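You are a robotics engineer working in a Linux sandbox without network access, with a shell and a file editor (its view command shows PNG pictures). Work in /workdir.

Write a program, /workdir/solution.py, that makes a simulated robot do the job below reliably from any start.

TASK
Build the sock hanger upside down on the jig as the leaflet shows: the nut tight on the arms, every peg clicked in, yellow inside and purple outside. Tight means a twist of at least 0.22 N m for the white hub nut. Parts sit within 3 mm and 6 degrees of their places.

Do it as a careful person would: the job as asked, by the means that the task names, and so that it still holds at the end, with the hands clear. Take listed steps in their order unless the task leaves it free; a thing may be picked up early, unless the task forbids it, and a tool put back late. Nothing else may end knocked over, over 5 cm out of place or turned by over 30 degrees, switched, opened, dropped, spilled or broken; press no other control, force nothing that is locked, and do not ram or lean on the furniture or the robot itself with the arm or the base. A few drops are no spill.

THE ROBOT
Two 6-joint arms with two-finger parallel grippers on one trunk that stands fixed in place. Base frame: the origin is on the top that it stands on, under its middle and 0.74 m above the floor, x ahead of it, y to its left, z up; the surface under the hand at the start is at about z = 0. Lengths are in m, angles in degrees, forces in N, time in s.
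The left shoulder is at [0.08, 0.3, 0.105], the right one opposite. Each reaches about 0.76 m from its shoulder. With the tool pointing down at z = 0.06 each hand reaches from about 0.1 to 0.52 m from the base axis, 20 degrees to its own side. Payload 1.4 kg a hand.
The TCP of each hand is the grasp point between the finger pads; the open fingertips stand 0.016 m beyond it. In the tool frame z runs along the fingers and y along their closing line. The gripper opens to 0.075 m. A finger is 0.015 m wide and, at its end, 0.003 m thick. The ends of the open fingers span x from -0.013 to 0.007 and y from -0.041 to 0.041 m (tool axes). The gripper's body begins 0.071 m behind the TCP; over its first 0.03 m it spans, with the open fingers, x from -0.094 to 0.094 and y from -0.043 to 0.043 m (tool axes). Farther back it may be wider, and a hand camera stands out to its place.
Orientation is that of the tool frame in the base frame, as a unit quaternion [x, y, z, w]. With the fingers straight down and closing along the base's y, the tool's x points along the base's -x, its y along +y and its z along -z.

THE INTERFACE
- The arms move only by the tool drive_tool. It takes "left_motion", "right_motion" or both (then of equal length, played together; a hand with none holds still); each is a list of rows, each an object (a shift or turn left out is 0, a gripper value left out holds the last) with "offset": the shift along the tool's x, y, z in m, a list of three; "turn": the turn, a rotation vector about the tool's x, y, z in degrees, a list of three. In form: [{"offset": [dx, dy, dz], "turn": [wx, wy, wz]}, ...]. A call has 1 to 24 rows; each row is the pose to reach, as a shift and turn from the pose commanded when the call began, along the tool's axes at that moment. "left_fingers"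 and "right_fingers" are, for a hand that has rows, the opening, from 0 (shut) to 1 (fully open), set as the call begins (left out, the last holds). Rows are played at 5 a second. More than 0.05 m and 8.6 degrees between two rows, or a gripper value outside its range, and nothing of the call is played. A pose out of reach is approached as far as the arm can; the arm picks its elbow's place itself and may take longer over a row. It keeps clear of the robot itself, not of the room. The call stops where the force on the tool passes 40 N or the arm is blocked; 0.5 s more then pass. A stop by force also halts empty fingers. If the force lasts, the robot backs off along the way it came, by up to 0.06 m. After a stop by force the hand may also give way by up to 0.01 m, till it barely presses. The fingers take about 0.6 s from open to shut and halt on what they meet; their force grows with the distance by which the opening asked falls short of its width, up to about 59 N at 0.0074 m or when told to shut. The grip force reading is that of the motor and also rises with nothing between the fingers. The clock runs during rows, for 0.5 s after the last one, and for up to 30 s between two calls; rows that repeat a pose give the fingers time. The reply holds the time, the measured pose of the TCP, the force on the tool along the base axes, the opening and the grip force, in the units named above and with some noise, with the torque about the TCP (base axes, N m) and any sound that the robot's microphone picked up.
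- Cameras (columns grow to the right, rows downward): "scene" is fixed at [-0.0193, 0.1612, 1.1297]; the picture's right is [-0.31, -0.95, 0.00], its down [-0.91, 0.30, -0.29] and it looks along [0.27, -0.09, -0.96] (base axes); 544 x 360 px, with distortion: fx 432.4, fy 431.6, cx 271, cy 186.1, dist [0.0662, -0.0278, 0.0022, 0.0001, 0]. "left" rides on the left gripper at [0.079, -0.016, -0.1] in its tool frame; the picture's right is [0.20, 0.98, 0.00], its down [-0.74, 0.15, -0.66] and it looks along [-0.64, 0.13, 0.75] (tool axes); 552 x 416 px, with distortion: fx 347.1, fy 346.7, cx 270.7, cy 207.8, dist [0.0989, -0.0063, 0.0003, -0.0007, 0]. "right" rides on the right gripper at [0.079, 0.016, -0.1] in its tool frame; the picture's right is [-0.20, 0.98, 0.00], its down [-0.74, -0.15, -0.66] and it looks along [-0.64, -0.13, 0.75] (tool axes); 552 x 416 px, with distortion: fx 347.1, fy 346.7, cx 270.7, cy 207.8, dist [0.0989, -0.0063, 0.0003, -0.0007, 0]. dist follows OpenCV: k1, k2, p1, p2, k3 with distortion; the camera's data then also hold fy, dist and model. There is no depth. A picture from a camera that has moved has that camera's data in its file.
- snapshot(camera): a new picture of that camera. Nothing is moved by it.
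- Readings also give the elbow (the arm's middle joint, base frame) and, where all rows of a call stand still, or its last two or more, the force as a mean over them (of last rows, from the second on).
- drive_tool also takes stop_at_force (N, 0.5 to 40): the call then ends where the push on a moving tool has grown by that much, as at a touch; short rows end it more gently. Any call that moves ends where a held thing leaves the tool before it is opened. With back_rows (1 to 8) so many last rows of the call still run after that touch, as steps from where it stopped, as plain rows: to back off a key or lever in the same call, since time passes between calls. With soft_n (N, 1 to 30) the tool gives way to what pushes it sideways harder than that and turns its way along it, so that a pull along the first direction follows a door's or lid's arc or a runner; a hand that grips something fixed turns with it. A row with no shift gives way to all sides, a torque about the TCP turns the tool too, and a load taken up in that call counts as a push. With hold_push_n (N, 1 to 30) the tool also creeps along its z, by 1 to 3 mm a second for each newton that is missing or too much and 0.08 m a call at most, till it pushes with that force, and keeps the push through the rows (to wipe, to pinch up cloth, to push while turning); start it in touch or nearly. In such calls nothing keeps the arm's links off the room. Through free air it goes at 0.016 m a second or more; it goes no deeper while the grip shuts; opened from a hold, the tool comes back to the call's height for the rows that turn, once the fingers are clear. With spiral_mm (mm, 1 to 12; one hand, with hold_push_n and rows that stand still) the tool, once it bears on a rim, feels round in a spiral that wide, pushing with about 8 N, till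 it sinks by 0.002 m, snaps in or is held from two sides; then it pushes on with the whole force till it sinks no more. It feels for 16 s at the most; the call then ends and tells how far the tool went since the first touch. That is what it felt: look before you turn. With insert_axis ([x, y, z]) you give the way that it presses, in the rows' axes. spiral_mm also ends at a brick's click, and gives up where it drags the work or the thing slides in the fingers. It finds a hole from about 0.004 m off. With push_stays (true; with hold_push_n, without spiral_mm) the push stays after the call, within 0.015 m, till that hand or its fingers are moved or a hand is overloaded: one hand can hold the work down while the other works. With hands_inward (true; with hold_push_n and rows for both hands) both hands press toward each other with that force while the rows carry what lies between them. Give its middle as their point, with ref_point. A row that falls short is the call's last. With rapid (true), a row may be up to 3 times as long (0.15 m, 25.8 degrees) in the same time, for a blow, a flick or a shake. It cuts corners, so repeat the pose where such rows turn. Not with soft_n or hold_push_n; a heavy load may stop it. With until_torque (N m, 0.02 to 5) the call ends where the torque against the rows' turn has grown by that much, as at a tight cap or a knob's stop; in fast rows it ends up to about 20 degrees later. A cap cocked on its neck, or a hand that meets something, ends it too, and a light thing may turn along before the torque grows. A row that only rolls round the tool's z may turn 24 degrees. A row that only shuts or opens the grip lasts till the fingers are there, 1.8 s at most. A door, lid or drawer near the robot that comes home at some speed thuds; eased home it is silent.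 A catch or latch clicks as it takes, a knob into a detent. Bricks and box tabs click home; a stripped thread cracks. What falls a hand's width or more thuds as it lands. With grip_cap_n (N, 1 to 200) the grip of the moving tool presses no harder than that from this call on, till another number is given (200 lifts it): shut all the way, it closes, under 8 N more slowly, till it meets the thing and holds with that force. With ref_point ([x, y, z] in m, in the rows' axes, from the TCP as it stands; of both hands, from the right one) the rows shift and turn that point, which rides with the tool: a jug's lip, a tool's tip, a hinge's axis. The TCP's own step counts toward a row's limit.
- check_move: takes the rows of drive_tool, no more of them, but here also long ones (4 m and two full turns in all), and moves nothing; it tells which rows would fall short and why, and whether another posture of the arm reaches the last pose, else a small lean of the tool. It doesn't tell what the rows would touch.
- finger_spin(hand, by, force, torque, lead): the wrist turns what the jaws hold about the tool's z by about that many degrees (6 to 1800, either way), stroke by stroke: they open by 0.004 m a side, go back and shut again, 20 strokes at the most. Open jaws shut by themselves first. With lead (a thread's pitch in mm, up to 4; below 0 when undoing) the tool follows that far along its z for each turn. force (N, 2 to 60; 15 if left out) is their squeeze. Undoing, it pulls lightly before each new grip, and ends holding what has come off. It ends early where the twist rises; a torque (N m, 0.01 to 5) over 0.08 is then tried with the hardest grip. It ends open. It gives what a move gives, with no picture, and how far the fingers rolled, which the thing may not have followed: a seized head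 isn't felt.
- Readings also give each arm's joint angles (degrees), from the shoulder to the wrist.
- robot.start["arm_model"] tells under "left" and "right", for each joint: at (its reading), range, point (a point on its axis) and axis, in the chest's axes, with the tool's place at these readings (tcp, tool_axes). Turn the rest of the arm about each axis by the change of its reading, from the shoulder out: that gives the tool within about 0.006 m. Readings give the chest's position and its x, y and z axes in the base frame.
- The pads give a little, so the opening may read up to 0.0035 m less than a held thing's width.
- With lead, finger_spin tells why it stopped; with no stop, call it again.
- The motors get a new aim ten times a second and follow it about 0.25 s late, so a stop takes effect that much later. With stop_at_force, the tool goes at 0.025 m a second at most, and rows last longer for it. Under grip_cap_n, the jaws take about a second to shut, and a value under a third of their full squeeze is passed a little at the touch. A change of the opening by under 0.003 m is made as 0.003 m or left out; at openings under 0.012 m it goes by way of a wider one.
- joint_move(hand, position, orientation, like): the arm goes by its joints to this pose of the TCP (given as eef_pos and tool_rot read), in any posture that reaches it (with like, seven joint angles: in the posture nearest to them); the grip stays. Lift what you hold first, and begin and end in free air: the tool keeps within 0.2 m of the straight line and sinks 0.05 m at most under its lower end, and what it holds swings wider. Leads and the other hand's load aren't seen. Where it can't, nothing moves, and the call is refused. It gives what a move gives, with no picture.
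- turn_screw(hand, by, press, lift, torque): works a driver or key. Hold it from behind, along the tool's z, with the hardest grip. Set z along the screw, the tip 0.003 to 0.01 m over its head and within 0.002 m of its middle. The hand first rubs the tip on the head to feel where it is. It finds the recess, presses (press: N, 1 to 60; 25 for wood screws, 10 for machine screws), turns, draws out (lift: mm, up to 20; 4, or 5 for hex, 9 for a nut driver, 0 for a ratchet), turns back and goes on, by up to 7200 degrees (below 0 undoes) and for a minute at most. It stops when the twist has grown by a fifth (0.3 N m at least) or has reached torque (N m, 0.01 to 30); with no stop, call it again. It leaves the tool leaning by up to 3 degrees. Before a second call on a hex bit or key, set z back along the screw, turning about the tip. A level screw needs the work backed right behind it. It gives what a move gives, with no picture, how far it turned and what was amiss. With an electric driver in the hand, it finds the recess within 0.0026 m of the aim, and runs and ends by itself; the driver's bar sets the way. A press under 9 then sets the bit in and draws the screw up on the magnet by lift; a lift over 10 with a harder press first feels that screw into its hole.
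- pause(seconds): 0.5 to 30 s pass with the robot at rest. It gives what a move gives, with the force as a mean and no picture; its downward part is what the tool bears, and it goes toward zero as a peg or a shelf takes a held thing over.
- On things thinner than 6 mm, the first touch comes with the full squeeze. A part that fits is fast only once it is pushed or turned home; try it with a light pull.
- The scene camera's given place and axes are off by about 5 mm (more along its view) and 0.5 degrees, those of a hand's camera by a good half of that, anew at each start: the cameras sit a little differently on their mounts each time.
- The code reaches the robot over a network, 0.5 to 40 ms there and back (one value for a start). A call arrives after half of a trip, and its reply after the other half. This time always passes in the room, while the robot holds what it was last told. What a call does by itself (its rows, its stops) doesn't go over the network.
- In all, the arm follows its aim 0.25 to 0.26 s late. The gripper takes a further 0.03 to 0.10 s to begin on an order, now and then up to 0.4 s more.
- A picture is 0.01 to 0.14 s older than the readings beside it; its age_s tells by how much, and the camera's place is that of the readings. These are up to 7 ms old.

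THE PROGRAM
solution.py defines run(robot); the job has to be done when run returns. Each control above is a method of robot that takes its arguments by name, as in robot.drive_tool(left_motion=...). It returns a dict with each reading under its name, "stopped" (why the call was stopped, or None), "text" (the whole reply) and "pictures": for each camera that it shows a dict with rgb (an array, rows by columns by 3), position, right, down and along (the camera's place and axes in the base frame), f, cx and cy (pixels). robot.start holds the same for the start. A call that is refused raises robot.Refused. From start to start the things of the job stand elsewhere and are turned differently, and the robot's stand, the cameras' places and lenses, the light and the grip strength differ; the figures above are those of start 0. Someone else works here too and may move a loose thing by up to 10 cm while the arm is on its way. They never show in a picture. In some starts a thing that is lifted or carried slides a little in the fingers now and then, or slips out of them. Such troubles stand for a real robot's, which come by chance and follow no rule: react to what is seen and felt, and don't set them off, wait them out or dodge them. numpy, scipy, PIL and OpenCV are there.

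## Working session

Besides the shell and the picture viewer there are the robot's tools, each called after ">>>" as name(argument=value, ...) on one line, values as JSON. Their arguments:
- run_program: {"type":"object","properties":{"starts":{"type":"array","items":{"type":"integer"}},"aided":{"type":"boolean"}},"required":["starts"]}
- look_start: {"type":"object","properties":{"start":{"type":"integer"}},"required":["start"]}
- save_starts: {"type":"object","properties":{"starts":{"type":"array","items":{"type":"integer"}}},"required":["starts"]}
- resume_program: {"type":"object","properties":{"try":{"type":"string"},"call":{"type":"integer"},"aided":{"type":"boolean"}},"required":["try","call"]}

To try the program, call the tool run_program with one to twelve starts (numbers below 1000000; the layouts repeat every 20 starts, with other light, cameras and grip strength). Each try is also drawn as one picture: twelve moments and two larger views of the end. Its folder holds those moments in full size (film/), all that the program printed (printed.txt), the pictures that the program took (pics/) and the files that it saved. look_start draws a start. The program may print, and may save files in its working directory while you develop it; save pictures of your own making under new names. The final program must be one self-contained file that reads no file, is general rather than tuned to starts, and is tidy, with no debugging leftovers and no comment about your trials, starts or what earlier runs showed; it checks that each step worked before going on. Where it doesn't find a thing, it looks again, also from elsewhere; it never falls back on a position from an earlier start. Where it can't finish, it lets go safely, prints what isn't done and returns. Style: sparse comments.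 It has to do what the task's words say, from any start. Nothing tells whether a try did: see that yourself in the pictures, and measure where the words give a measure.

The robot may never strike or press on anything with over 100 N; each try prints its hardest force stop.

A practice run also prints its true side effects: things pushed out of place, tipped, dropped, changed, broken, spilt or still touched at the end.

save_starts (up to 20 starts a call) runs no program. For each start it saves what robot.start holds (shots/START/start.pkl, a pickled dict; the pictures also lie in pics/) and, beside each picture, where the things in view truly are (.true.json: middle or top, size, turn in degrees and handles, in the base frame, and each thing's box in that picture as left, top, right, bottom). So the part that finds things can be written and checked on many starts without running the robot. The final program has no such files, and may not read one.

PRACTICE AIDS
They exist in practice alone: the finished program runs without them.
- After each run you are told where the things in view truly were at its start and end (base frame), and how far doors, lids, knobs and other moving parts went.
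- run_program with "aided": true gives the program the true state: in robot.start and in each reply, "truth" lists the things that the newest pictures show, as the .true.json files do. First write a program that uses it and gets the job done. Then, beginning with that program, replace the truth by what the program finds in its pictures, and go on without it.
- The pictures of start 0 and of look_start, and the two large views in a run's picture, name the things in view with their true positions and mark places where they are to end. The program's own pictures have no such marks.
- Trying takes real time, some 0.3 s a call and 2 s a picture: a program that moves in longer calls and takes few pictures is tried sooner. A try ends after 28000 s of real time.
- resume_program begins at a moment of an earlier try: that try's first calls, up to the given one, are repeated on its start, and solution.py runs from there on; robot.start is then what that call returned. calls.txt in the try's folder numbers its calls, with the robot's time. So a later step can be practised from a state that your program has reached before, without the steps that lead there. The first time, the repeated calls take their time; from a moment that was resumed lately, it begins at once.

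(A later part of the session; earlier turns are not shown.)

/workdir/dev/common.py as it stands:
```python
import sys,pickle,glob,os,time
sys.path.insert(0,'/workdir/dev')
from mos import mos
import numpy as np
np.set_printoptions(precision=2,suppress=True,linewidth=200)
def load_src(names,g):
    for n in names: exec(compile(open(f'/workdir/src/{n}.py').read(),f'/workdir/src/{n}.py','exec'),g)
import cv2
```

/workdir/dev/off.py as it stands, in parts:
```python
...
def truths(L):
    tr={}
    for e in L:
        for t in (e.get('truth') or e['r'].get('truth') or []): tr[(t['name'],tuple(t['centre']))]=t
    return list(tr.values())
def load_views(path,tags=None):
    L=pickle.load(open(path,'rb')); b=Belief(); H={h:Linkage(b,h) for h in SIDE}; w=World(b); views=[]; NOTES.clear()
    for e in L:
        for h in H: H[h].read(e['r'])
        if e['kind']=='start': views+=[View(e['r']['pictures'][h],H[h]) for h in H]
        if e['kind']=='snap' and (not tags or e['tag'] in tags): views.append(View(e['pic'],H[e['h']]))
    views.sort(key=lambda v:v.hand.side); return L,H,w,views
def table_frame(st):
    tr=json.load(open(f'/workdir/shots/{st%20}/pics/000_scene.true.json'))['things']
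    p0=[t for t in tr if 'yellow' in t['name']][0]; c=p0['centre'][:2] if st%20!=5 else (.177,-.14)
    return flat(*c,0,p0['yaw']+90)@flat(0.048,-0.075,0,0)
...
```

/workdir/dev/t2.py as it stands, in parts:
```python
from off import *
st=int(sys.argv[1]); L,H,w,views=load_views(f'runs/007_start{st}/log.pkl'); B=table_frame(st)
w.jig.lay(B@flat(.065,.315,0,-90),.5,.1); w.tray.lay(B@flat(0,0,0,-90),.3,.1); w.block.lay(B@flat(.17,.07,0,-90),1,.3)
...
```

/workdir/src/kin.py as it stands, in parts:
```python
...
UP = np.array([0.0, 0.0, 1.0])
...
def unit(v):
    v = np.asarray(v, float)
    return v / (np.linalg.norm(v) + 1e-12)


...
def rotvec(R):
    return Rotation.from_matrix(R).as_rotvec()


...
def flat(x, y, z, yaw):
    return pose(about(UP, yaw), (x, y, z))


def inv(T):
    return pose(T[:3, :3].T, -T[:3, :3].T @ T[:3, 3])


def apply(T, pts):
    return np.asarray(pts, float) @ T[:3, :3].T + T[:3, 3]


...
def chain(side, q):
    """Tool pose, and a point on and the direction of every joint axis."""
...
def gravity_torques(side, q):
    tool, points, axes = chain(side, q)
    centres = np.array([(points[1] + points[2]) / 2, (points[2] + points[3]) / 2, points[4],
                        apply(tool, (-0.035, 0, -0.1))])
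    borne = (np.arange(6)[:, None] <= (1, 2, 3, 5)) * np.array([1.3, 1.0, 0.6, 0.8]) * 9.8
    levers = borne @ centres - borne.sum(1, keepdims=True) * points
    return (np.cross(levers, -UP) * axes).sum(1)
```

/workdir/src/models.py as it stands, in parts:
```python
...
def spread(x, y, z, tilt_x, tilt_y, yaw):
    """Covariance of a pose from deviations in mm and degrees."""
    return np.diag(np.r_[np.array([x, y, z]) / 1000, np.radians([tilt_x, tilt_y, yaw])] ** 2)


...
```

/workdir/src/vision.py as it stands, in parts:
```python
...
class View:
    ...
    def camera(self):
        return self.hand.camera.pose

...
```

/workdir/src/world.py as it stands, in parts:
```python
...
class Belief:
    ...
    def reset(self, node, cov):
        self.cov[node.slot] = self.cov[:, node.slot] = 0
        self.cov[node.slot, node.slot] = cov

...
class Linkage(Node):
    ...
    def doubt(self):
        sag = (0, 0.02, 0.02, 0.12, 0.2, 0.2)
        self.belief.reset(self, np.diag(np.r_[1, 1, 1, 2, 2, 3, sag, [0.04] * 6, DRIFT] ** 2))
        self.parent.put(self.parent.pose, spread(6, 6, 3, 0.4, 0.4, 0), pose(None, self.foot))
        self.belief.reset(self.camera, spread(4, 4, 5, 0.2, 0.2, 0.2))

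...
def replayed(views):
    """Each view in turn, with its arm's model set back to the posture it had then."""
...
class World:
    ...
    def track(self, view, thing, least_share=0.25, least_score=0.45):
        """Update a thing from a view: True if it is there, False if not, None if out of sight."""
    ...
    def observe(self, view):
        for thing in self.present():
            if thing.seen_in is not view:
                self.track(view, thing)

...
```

View /workdir/v/a.png

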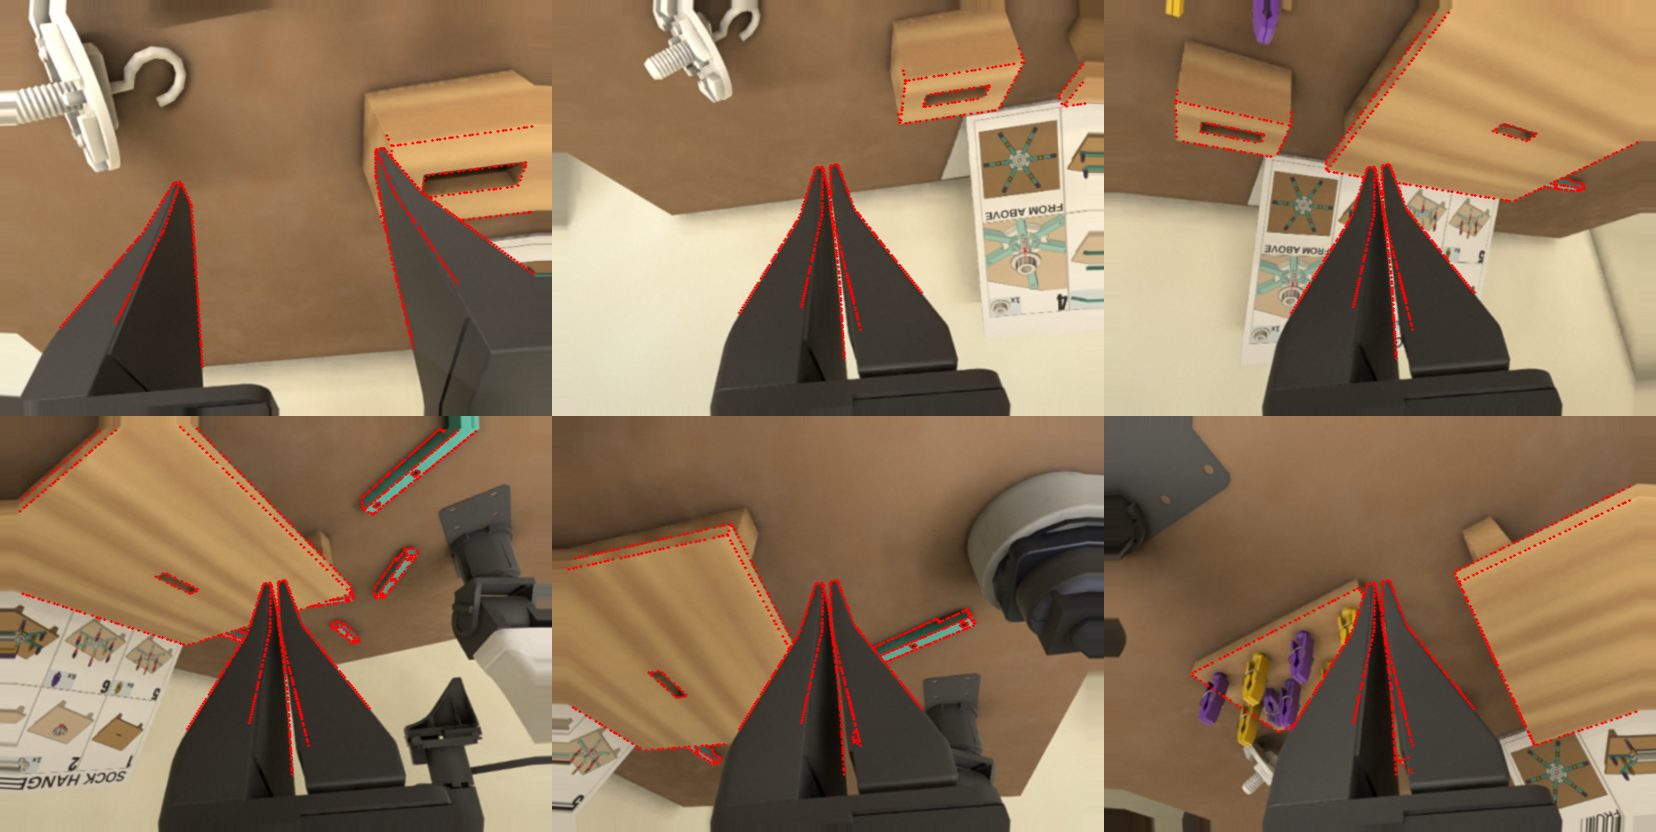

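```bash
cd /workdir && cat > dev/t3.py <<'E'
from off import *
DRIFT[:]=0.15
out=[]
for path in sys.argv[2:]:
    st=int(path.split('start')[1]); L,H,w,views=load_views(path+'/log.pkl',('survey','cal')); B=table_frame(st)
    w.jig.lay(B@flat(.065,.315,0,-90),.5,.1); w.tray.lay(B@flat(0,0,0,-90),.3,.1); w.block.lay(B@flat(.17,.07,0,-90),.5,.3)
    for a,t in zip(w.arms,[t for t in truths(L) if 'arm' in t['name']]): a.lay(flat(*t['centre'][:2],0,t['yaw'])@flat(-.05275,0,0,0),.4,.3)
    for it in range(2):
        for h in H.values(): h.doubt()
        for v in replayed(views):
            if v is views[0] or v.hand is not views[views.index(v)-1].hand: [w.track(v,f) for f in v.hand.parts[:2]]
            w.observe(v)
    ages={id(v):0 for v in views}
    for v in replayed(views):
        h=v.hand; keep=h.camera.local.copy(); w.belief.cov[:]=0; w.belief.reset(h.camera,spread(3,3,3,.6,.6,.6)); C0=h.camera.pose; P0=w.belief.cov[h.camera.slot,h.camera.slot].copy()
        n=sum(bool(w.track(v,t,.25,.75)) for t in [w.jig]+w.arms+[w.tray,w.block] if t.known)
        E=inv(C0)@h.camera.pose; P=w.belief.cov[h.camera.slot,h.camera.slot]; d=np.r_[E[:3,3],rotvec(E[:3,:3])]
        if n:
            I=np.linalg.inv(P)-.99*np.linalg.inv(P0); N=np.linalg.inv(I)
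            out.append(dict(st=path,h=h.side,q=v.posture.joints,slack=v.posture.slack,C0=C0,y=N@np.linalg.solve(P,d),N=N,k=views.index(v),err=h.errors.copy()))
        h.camera.local=keep
    for h in H.values(): print(st,h.side[0],h.errors[0],h.errors[1,1:5],(apply(h.parent.local,h.foot)-h.foot)*1e3,np.degrees(rotvec(h.parent.local[:3,:3]))[:2],(h.camera.local-CAMERA_MOUNT[h.side])[:3,3]*1e3)
pickle.dump(out,open(sys.argv[1],'wb'))
E
cat > dev/t4.py <<'E'
from off import *
from scipy.optimize import minimize
from scipy.linalg import block_diag
D=sum((pickle.load(open(f,'rb')) for f in sys.argv[1:]),[]); sets=[]
for key in dict.fromkeys((d['st'],d['h']) for d in D):
    F={};Y=[];N=[];JJ=[];h=key[1]
    for d in D:
        if (d['st'],d['h'])!=key: continue
        q=d['q']; T,P,A=chain(h,q); C=d['C0']; R=C[:3,:3]; c=C[:3,3]
        tw=lambda a,p:np.r_[R.T@np.cross(a,c-p)*1e3*np.pi/180,R.T@a]; tr=lambda v:np.r_[R.T@v,0,0,0]
        J=np.array([tw(a,p) for a,p in zip(A,P)]).T; r=np.radians(q-[0,0,95,75,90,0]); tau=gravity_torques(h,q)
        f=dict(free=np.hstack([J,np.eye(6),np.array([tw(np.eye(3)[i],P[0]) for i in (0,1)]).T,np.array([tr(v) for v in np.eye(3)]).T]))
        for j in range(6): f[f's{j}']=J[:,j:j+1]*[np.sin(r[j]),np.cos(r[j])-1]; f[f'S{j}']=J[:,j:j+1]*[np.sin(3*r[j]),np.cos(3*r[j])-1]; f[f'b{j}']=J[:,j:j+1]*d['slack'][j]
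        for j in range(1,6): f[f'g{j}']=J[:,j:j+1]*tau[j]; f[f'G{j}']=J[:,j:j+1]*np.tanh(tau[j]/(.2 if j==1 else .02))
        l1,l2=unit(P[2]-P[1]),unit(P[3]-P[2])
        f['len']=np.array([tr(l1),tr(l2),tr(unit(P[4]-P[3]))]).T; f['side']=np.array([tr(A[1]),tr(np.cross(A[1],UP)),tr(A[4])]).T
        f['tilt']=np.array([tw(np.cross(A[1],UP),P[1]),tw(l1,P[2]),tw(np.cross(l1,A[1]),P[2]),tw(l2,P[3]),tw(np.cross(l2,A[1]),P[3]),tw(np.cross(A[3],A[4]),P[4]),tw(np.cross(A[4],A[5]),P[4])]).T
        S=np.diag([1e3]*3+[57.3]*3)
        for n in f: F.setdefault(n,[]).append(f[n])
        Y.append(S@d['y']+J@((d['err'][1]-[0,.05,0,.55,1.25,0])*tau+d['err'][2]*d['slack'])); N.append(S@d['N']@S); JJ.append(J)
    F={n:np.vstack(v) for n,v in F.items()}; K={n:v@v.T for n,v in F.items()}; K['meas']=block_diag(*N)
    for j in range(6): K[f'n{j}']=block_diag(*[np.outer(J[:,j],J[:,j]) for J in JJ])
    sets.append((np.concatenate(Y),K,F))
names=list(sets[0][1])[1:]
def nll(x):
    v=0;g=np.zeros(len(x))
    for y,K,F in sets:
        S=K['free']+sum(np.exp(2*a)*K[n] for a,n in zip(x,names)); Si=np.linalg.inv(S); al=Si@y; v+=.5*y@al+.5*np.linalg.slogdet(S)[1]; W=Si-np.outer(al,al)
        g+=[np.exp(2*a)*(W*K[n]).sum() for a,n in zip(x,names)]
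    return v,g
r=minimize(nll,np.full(len(names),-1.5),jac=True,method='L-BFGS-B',bounds=[(-6,3)]*len(names))
print(r.fun,{n:round(float(np.exp(a)),3) for a,n in zip(r.x,names) if a>-4.5})
E={}
for y,K,F in sets:
    al=np.linalg.solve(K['free']+sum(np.exp(2*a)*K[n] for a,n in zip(r.x,names)),y)
    for a,n in zip(r.x,names):
        if n in F and a>-3.3: E.setdefault(n,[]).append(np.exp(2*a)*F[n].T@al)
for n,v in E.items(): print(n,np.mean(v,0),np.std(v,0),end='; ')
E
export OMP_NUM_THREADS=1; (python3 dev/t3.py /tmp/a.pkl runs/007_start[0-6] > /tmp/o1 2>&1 & python3 dev/t3.py /tmp/b.pkl runs/007_start[7-9] runs/005_*; wait; cat /tmp/o1); python3 dev/t4.py /tmp/a.pkl /tmp/b.pkl
```

```text
7 l [-0.47  1.04 -0.29  1.32 -1.18  0.92] [0.04 0.   0.53 1.26] [ 6.48  1.18 -0.  ] [ 0.02 -1.3 ] [-1.62  0.81 -0.6 ]
7 r [-0.08  0.3   0.37  1.93 -0.6   1.86] [0.05 0.   0.55 1.27] [10.9  -1.66 -0.48] [ 0.02 -0.98] [-3.26 -3.14  3.5 ]
8 l [-0.27  0.56 -0.12 -0.92 -1.11  1.39] [ 0.05 -0.    0.51  1.26] [-2.32  2.22  0.06] [ 0.03 -1.15] [ 1.67 -1.94  1.02]
8 r [-0.66 -0.41  0.33  0.07 -1.81  3.64] [ 0.05 -0.    0.53  1.26] [ 2.02 -4.06 -0.01] [-0.18 -0.38] [2.99 0.09 0.27]
9 l [ 0.4   0.27 -0.04 -0.36  1.36  2.09] [ 0.05 -0.    0.51  1.23] [-0.28 -0.1   0.41] [-0.05 -0.76] [ 0.86  1.13 -1.3 ]
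9 r [ 0.83  0.17  0.57  1.42  2.16 -4.26] [0.05 0.   0.53 1.25] [12.07  4.62 -0.06] [-0.16 -1.31] [ 2.81 -0.65 -0.36]
10 l [-0.75  0.18  0.05  1.36 -2.42  4.15] [ 0.05 -0.    0.57  1.2 ] [7.09 5.1  0.08] [ 0.29 -0.63] [0.34 4.33 1.07]
10 r [ 0.09 -0.04  0.38  2.4  -0.54  1.05] [0.06 0.   0.61 1.3 ] [12.56 -2.15 -1.14] [ 0.08 -0.79] [-1.78 -2.17 -0.86]
15 l [ 0.5   0.38  0.09 -0.08  1.65 -5.43] [0.05 0.   0.5  1.41] [ 2.31 -5.68 -0.07] [-0.01 -1.07] [ 2.51  0.21 -2.68]
15 r [-0.39  0.4   0.76  0.7  -2.02  1.23] [0.05 0.   0.54 1.3 ] [ 7.81 -3.9   0.65] [-0.03 -1.2 ] [-5.27  0.14  7.82]
7 l [-0.5   0.84  0.1   0.9  -1.23  0.87] [0.04 0.   0.63 1.34] [6.24 1.82 0.69] [ 0.27 -1.28] [-1.32  0.83 -0.77]
7 r [-0.08 -0.06  0.89  1.56 -0.56  1.8 ] [0.07 0.   0.58 1.38] [10.96 -1.12  0.8 ] [ 0.03 -0.86] [-3.13 -3.09  3.25]
0 l [-0.01  0.12  0.5   1.53  0.13  1.7 ] [0.05 0.   0.51 1.3 ] [9.12 0.6  0.72] [-0.08 -0.81] [ 0.14 -2.48  1.61]
0 r [ 0.05 -0.    0.26 -2.94 -0.4  -2.36] [ 0.04 -0.    0.41  1.23] [-9.77  0.94  1.07] [ 0.01 -0.79] [-0.14 -2.13  6.36]
1 l [-0.01  0.52  0.71  1.09  0.36  0.62] [0.05 0.   0.53 1.3 ] [ 9.6  -0.9   0.23] [-0.02 -1.42] [-1.5   2.75  3.89]
1 r [-0.15 -0.07  0.19  1.09 -0.37  1.08] [0.05 0.   0.55 1.24] [ 6.16 -0.96 -0.34] [-0.2  -0.73] [-1.9   3.78  3.32]
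2 l [0.56 0.24 0.07 3.41 0.78 0.12] [0.05 0.   0.55 1.24] [15.67  1.28 -1.84] [-0.13 -0.75] [ 0.64 -0.28 -0.7 ]
2 r [0.38 0.83 0.24 0.66 0.04 1.49] [0.04 0.   0.53 1.27] [ 5.83 -1.65  0.7 ] [ 0.04 -1.38] [3.24 0.98 3.8 ]
3 l [-0.48  0.5  -0.08 -0.87 -1.69 -2.33] [ 0.04 -0.    0.49  1.26] [-2.37  0.32  1.4 ] [ 0.07 -0.85] [-1.45 -1.29 -0.4 ]
3 r [ 0.5   0.03  0.43 -1.52  1.43  0.99] [ 0.05 -0.    0.55  1.26] [-3.52  0.49  2.21] [ 0.14 -0.66] [ 1.31  4.27 -4.69]
4 l [-0.25  0.54  0.16  4.48  0.08 -1.51] [0.05 0.   0.59 1.26] [20.32 -1.87 -2.89] [ 0.1  -1.07] [-2.13 -1.95  8.42]
4 r [ 0.1   0.17  0.32  0.75 -0.06 -1.18] [ 0.05 -0.    0.54  1.3 ] [5.55 1.05 0.24] [ 0.15 -0.75] [-1.61  1.98  3.33]
5 l [-0.23 -0.08 -0.07 -1.68 -0.7   1.78] [ 0.05 -0.    0.54  1.25] [-7.2   2.23  1.81] [ 0.15 -0.38] [ 1.14 -0.07  0.42]
5 r [ 0.08 -0.21  0.41  1.43 -0.2   3.64] [0.05 0.   0.56 1.28] [ 8.78 -2.75 -0.17] [-0.08 -0.56] [ 0.9  -1.61 -1.15]
6 l [-0.33  0.12 -0.37 -0.33 -0.76 -1.13] [ 0.04 -0.    0.51  1.23] [-2.21 -0.03 -0.14] [ 0.09 -0.5 ] [-2.91  1.28  3.37]
6 r [-0.08  0.53  0.89  1.11 -0.48  0.68] [0.05 0.   0.53 1.26] [10.11 -2.55  0.93] [-0.13 -1.36] [-0.24 -0.82  3.42]
-437.97547337694056 {'s0': 0.071, 'b0': 0.106, 's1': 0.051, 's2': 0.049, 's3': 0.056, 'b3': 0.011, 'b4': 0.024, 'b5': 0.024, 'g3': 0.115, 'G3': 0.07, 'G4': 0.074, 'tilt': 0.027, 'meas': 1.2, 'n0': 0.042, 'n1': 0.022, 'n3': 0.028, 'n4': 0.045}
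s0 [0.   0.02] [0.03 0.04]; b0 [0.09] [0.03]; s1 [-0.  0.] [0.02 0.  ]; s2 [0. 0.] [0.02 0.  ]; s3 [0.01 0.  ] [0.01 0.  ]; g3 [-0.05] [0.06]; G3 [0.03] [0.04]; G4 [0.01] [0.05]; 
```

```bash
cd /workdir && ls -la . src dev && wc -l src/*
```

```text
.:
total 48
drwxr-xr-x  9 agent agent 4096 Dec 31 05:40 .
drwxr-xr-x 22 root  root  4096 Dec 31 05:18 ..
drwxr-xr-x  2 agent agent 4096 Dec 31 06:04 dev
drwxr-xr-x  2 agent agent 4096 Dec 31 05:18 pics
drwxr-xr-x 19 agent agent 4096 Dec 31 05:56 runs
drwxr-xr-x 22 agent agent 4096 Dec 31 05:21 shots
-rw-r--r--  1 agent agent 7761 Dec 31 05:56 solution.py
drwxr-xr-x  2 agent agent 4096 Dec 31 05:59 src
drwxr-xr-x  3 agent agent 4096 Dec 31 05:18 start0
drwxr-xr-x  2 agent agent 4096 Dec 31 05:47 v

dev:
total 38160
drwxr-xr-x 2 agent agent     4096 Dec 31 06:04 .
drwxr-xr-x 9 agent agent     4096 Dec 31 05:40 ..
-rw-r--r-- 1 agent agent      452 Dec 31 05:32 c1.py
-rw-r--r-- 1 agent agent     1449 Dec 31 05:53 c10.py
-rw-r--r-- 1 agent agent      797 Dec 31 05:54 c11.py
-rw-r--r-- 1 agent agent      844 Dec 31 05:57 c12.py
-rw-r--r-- 1 agent agent      302 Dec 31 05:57 c13.py
-rw-r--r-- 1 agent agent     1407 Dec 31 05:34 c2.py
-rw-r--r-- 1 agent agent     1222 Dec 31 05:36 c3.py
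-rw-r--r-- 1 agent agent      771 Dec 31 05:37 c4.py
-rw-r--r-- 1 agent agent     2908 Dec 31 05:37 c5.py
-rw-r--r-- 1 agent agent     1038 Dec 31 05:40 c6.py
-rw-r--r-- 1 agent agent     1372 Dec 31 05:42 c7.py
-rw-r--r-- 1 agent agent     1438 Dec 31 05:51 c8.py
-rw-r--r-- 1 agent agent     2922 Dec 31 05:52 c9.py
-rw-r--r-- 1 agent agent   319814 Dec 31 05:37 cams.pkl
-rw-r--r-- 1 agent agent      302 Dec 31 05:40 common.py
-rw-r--r-- 1 agent agent      426 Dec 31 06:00 ed.py
-rw-r--r-- 1 agent agent 38601864 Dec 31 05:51 fingers.pkl
-rw-r--r-- 1 agent agent    11323 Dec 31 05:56 geo.py
-rw-r--r-- 1 agent agent     4428 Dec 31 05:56 kin_old.py
-rw-r--r-- 1 agent agent      827 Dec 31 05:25 mos.py
-rw-r--r-- 1 agent agent     1829 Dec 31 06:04 off.py
-rw-r--r-- 1 agent agent     1149 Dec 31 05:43 par.json
-rw-r--r-- 1 agent agent     5366 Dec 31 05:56 shape_old.py
-rw-r--r-- 1 agent agent     1723 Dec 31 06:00 t1.py
-rw-r--r-- 1 agent agent      779 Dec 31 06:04 t2.py
-rw-r--r-- 1 agent agent     1658 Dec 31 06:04 t3.py
-rw-r--r-- 1 agent agent     2617 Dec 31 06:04 t4.py
-rw-r--r-- 1 agent agent     2915 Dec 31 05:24 x1.py
-rw-r--r-- 1 agent agent     1353 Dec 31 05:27 x2.py
-rw-r--r-- 1 agent agent     1380 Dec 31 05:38 x3.py
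-rw-r--r-- 1 agent agent      911 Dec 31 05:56 x4.py
-rw-r--r-- 1 agent agent     2422 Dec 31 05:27 xlib.py

src:
total 68
drwxr-xr-x 2 agent agent  4096 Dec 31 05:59 .
drwxr-xr-x 9 agent agent  4096 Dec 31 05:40 ..
-rw-r--r-- 1 agent agent  5624 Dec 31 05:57 kin.py
-rw-r--r-- 1 agent agent  4925 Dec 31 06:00 models.py
-rw-r--r-- 1 agent agent  6038 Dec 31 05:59 shape.py
-rw-r--r-- 1 agent agent  8875 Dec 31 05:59 vision.py
-rw-r--r-- 1 agent agent 20817 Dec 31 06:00 world.py
  176 src/kin.py
   87 src/models.py
  132 src/shape.py
  164 src/vision.py
  441 src/world.py
 1000 total
```

```bash
cd /workdir && cat src/kin.py src/shape.py
```

```text
import functools
import itertools
import math
from collections import namedtuple

import cv2
import numpy as np
from scipy.spatial.transform import Rotation

UP = np.array([0.0, 0.0, 1.0])
SIDE = {"left": 1.0, "right": -1.0}


# ---------------------------------------------------------------- geometry

def unit(v):
    v = np.asarray(v, float)
    return v / (np.linalg.norm(v) + 1e-12)


def wrap(deg, period=360.0):
    return (deg + period / 2) % period - period / 2


def rotation(vec):
    return cv2.Rodrigues(np.asarray(vec, float))[0]


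def rotvec(R):
    return Rotation.from_matrix(R).as_rotvec()


def about(axis, deg):
    return rotation(unit(axis) * math.radians(deg))


def pose(R=None, p=(0, 0, 0)):
    T = np.eye(4)
    if R is not None:
        T[:3, :3] = R
    T[:3, 3] = p
    return T


def flat(x, y, z, yaw):
    return pose(about(UP, yaw), (x, y, z))


def inv(T):
    return pose(T[:3, :3].T, -T[:3, :3].T @ T[:3, 3])


def apply(T, pts):
    return np.asarray(pts, float) @ T[:3, :3].T + T[:3, 3]


def shifted(T, d):
    return pose(T[:3, :3], T[:3, 3] + d)


def nudged(T, twist):
    return T @ pose(rotation(twist[3:]), twist[:3])


def spun(T, axis, deg, centre):
    return pose(about(axis, deg), centre) @ shifted(T, -np.asarray(centre))


def adjoint(T):
    A = np.zeros((6, 6))
    A[:3, :3] = A[3:, 3:] = T[:3, :3]
    A[:3, 3:] = np.cross(T[:3, 3], T[:3, :3].T).T
    return A


def heading(v):
    return math.degrees(math.atan2(v[1], v[0]))


def direction(deg):
    return np.array([math.cos(math.radians(deg)), math.sin(math.radians(deg)), 0.0])


def angle(a, b):
    return math.degrees(math.acos(np.clip(unit(a) @ unit(b), -1, 1)))


def gap(A, B):
    """Distance (m) and angle (degrees) between two poses."""
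    cos = (np.trace(A[:3, :3].T @ B[:3, :3]) - 1) / 2
    return np.linalg.norm(A[:3, 3] - B[:3, 3]), math.degrees(math.acos(np.clip(cos, -1, 1)))


def between(A, B, s):
    turn = rotvec(A[:3, :3].T @ B[:3, :3])
    return pose(A[:3, :3] @ rotation(turn * s), A[:3, 3] * (1 - s) + B[:3, 3] * s)


def frame(z, x_hint, p):
    z = unit(z)
    y = unit(np.cross(z, x_hint))
    return pose(np.column_stack([np.cross(y, z), y, z]), p)


def downward(p, yaw, lean=0.0):
    """Tool pose with the camera facing along yaw and the fingers leaning that way."""
    R = about(UP, yaw) @ about((0, 1, 0), 180.0 - lean)
    return pose(R, p)


# -------------------------------------------------------------- kinematics

JOINT_LOW = np.array([-148.0, -88.0, 2.0, -88.0, 2.0, -118.0])
JOINT_HIGH = np.array([173.0, 118.0, 175.0, 88.0, 178.0, 118.0])
JOINT_ZERO = np.array([0.0, 0.0, 90.0, 90.0, 90.0, 0.0])
JOINT_POINTS = np.array([[0.06, 0.3, 0.064], [0.08, 0.3, 0.105], [0.08, 0.3, 0.369],
                         [0.325, 0.3, 0.429], [0.325, 0.3, 0.355], [0.325, 0.3, 0.355]])
JOINT_AXES = np.array([[0, 0, -1], [0, 1, 0], [0, 1, 0], [0, 1, 0], [1, 0, 0], [0, 0, 1]], float)
TCP_AT_ZERO = np.array([0.281, 0.3, 0.1887])
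WRIST_IN_TOOL = np.array([-0.044, 0.0, -0.1663])


def chain(side, q):
    """Tool pose, and a point on and the direction of every joint axis."""
    s = SIDE[side]
    R, t = np.eye(3), np.zeros(3)
    points, axes = np.empty((6, 3)), np.empty((6, 3))
    for k, turn in enumerate(np.radians(q - JOINT_ZERO)):
        point, axis = JOINT_POINTS[k] * (1, s, 1), JOINT_AXES[k] * (s, 1, s)
        points[k], axes[k] = R @ point + t, R @ axis
        R = R @ rotation(axis * turn)
        t = points[k] - R @ point
    return pose(R * (-1, 1, -1), R @ (TCP_AT_ZERO * (1, s, 1)) + t), points, axes


def forward(side, q):
    return chain(side, q)[0]


def inverse(side, T):
    """Elbow-up joint angles for tool poses, and the degrees left to the nearest limit."""
    s = SIDE[side]
    wrist = T[..., :3, :3] @ WRIST_IN_TOOL + T[..., :3, 3] - (0.06, 0.3 * s, 0.105)
    azimuth = np.arctan2(wrist[..., 1], wrist[..., 0])
    cos, sin = np.cos(azimuth)[..., None], np.sin(azimuth)[..., None]
    R = T[..., :3, :3] * (-1, 1, -1)
    ahead, aside = cos * R[..., 0, :] + sin * R[..., 1, :], cos * R[..., 1, :] - sin * R[..., 0, :]
    pitch = np.arctan2(ahead[..., 2], R[..., 2, 2])
    sway = np.arcsin(np.clip(-aside[..., 2], -1, 1))
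    roll = np.arctan2(aside[..., 0], aside[..., 1])
    r = np.hypot(wrist[..., 0], wrist[..., 1]) - 0.02 + 0.074 * np.sin(pitch)
    h = wrist[..., 2] + 0.074 * np.cos(pitch)
    upper, fore, crook = 0.264, math.hypot(0.245, 0.06), math.atan2(0.06, 0.245)
    stretch = (r * r + h * h - upper ** 2 - fore ** 2) / (2 * upper * fore)
    bend = np.arccos(np.clip(stretch, -1, 1))
    shoulder = np.arctan2(r, h) - np.arctan2(fore * np.sin(bend), upper + fore * np.cos(bend))
    elbow = bend + crook
    nod = (pitch - shoulder - elbow) % (2 * math.pi) - math.pi
    q = np.degrees(np.stack([-s * azimuth, shoulder, elbow, nod, s * sway, s * roll], -1))
    q[..., 4] += 90
    room = np.minimum(q - JOINT_LOW, JOINT_HIGH - q).min(-1)
    return q, np.minimum(room, 500 * (1 - stretch))


def twists(points, axes):
    """Base-frame twists, as columns, of turns by one degree about the given axes."""
    return np.vstack([np.cross(points, axes).T, np.transpose(axes)]) * math.radians(1)


def gravity_torques(side, q):
    tool, points, axes = chain(side, q)
    centres = np.array([(points[1] + points[2]) / 2, (points[2] + points[3]) / 2, points[4],
                        apply(tool, (-0.035, 0, -0.1))])
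    borne = (np.arange(6)[:, None] <= (1, 2, 3, 5)) * np.array([1.3, 1.0, 0.6, 0.8]) * 9.8
    levers = borne @ centres - borne.sum(1, keepdims=True) * points
    return (np.cross(levers, -UP) * axes).sum(1)


# ------------------------------------------------------------------ shapes
# Solids are convex lofts through rings of corners; their sizes are in mm.

def ring(x, y, z, r, n=16):
    a = np.arange(n) * 2 * math.pi / n
    return np.column_stack([x + r * np.cos(a), y + r * np.sin(a), np.full(n, float(z))])


def oblong(x0, x1, y0, y1, z):
    return np.array([[x0, y0, z], [x1, y0, z], [x1, y1, z], [x0, y1, z]], float)


def box(x0, x1, y0, y1, z0, z1):
    return np.array([oblong(x0, x1, y0, y1, z0), oblong(x0, x1, y0, y1, z1)])


def slab(length, width, z0, z1):
    return box(-length / 2, length / 2, -width / 2, width / 2, z0, z1)


def lathe(profile, x=0.0, y=0.0, n=16):
    return np.array([ring(x, y, z, r, n) for r, z in profile])


def extruded(outline_xz, width):
    return np.array([[(x, y, z) for x, z in outline_xz] for y in (-width / 2, width / 2)], float)


def mirrored(half, width):
    return extruded(half + [(-x, z) for x, z in half[::-1]], width)


def rod(a, b, r):
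    axis = np.subtract(b, a)
    return apply(frame(axis, (0.01, 1, 0.02), a), lathe([(r, 0), (r, np.linalg.norm(axis))], n=10))


class Shape:
    """Convex solids and hole rims, with points sampled along their edges."""

    def __init__(self, solids, rims=(), step=0.8):
        self.solids = [np.asarray(s, float) / 1000 for s in solids]
        self.corners = np.concatenate([s.reshape(-1, 3) for s in self.solids])
        self.splits = np.cumsum([s.size // 3 for s in self.solids])[:-1]
        self.low, self.high = self.corners.min(0), self.corners.max(0)
        self.centre = (self.low + self.high) / 2
        self.radius = np.linalg.norm(self.corners - self.centre, axis=1).max()
        planes, self.first, edges = [], [], []
        for solid in self.solids:
            self.first.append(len(planes))
            self._add_solid(solid, planes, edges)
        for loop, normal in rims:
            loop, normal = np.asarray(loop) / 1000, np.array(normal, float)
            for a, b in zip(loop, np.roll(loop, -1, 0)):
                land = unit((a + b) / 2 - loop.mean(0))
                edges.append((a, b, normal, land, -normal, land, True))
        self.planes = np.array(planes)
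        self._sample(edges, step / 1000)

    @staticmethod
    def _add_solid(solid, planes, edges):
        rings, n = solid.shape[:2]
        pts = solid.reshape(-1, 3)
        faces = [list(range(n)), list(range((rings - 1) * n, rings * n))]
        faces += [[r * n + i, r * n + (i + 1) % n, (r + 1) * n + (i + 1) % n, (r + 1) * n + i]
                  for r in range(rings - 1) for i in range(n)]
        sides = {}
        for face in faces:
            middle = pts[face].mean(0)
            spokes = pts[face] - middle
            normal = unit(np.cross(spokes, np.roll(spokes, -1, 0)).sum(0) * 1e6)
            normal *= np.sign(normal @ (middle - pts.mean(0)))
            planes.append([*normal, -normal @ middle])
            for i, j in zip(face, face[1:] + face[:1]):
                land = unit(np.cross(normal, pts[j] - pts[i]))
                land *= np.sign(land @ (middle - pts[i]))
                sides.setdefault((min(i, j), max(i, j)), []).extend([normal, land])
        edges += [(pts[i], pts[j], *both, False) for (i, j), both in sides.items()]

    def _sample(self, edges, step):
        a, b, n1, land1, n2, land2, rim = (np.array(column) for column in zip(*edges))
        length = np.linalg.norm(b - a, axis=1)
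        count = np.maximum(1, np.round(length / step)).astype(int)
        e = np.repeat(np.arange(len(a)), count)
        t = np.concatenate([(np.arange(c) + 0.5) / c for c in count])[:, None]
        pts = a[e] * (1 - t) + b[e] * t
        keep = np.ones(len(e), bool)
        for normal, land in ((n1, land1), (n2, land2)):
            keep &= self.distance(pts - 1e-4 * land[e] - 3e-5 * normal[e]) > 0
        keep |= rim[e]
        e = e[keep]
        self.ends, self.edge, self.along = (a, b), e, t[keep]  # DEV
        self.points, self.rim = pts[keep], rim[e]
        self.tangents = ((b - a) / count[:, None])[e]
        self.normals, self.lands = (n1[e], n2[e]), (land1[e], land2[e])
        self.sharp = ((n1 * n2).sum(1) < 0.5)[e] & ~self.rim
        self.rank = (np.arange(len(e)) * 0.618034) % 1
        self.probes = np.concatenate([self.corners, self.points[::5]])

    def distance(self, pts):
        d = pts @ self.planes[:, :3].T + self.planes[:, 3]
        return np.maximum.reduceat(d, self.first, axis=1).min(1)

    def clearance(self, pts, cap):
        near = ((pts > self.low - cap) & (pts < self.high + cap)).all(1)
        return min(cap, self.distance(pts[near]).min()) if near.any() else cap

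    def blocks(self, eye, pts):
        """Whether a solid lies between the eye and each point."""
        rays = pts - eye + 1e-12
        low, high = (self.low - eye) / rays, (self.high - eye) / rays
        hit = np.minimum(low, high).max(1).clip(0) < np.maximum(low, high).min(1).clip(None, 1)
        if hit.any():
            start = (self.planes[:, :3] @ eye + self.planes[:, 3] + 4e-5).astype(np.float32)
            rate = (rays[hit] @ self.planes[:, :3].T + 1e-12).astype(np.float32)
            t = -start / rate
            enter = np.maximum.reduceat(np.where(rate < 0, t, 0), self.first, axis=1)
            leave = np.minimum.reduceat(np.where(rate > 0, t, 9), self.first, axis=1)
            end = 1 - 0.0006 / np.linalg.norm(rays[hit], axis=1, keepdims=True)
            hit[hit] = (np.maximum(enter, 0) < np.minimum(leave, end)).any(1)
        return hit

    def outline(self, eye):
        """Edge samples that face the eye, which are silhouette, and the way onto their face."""
        look = eye - self.points
        front1, front2 = ((look * n).sum(1) > 0 for n in self.normals)
        contour = np.where(self.rim, front1, front1 != front2)
        index = np.flatnonzero(contour | (self.sharp & front1 & front2))
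        land = np.where(front1[index, None], self.lands[0][index], self.lands[1][index])
        return index, contour[index], land
```

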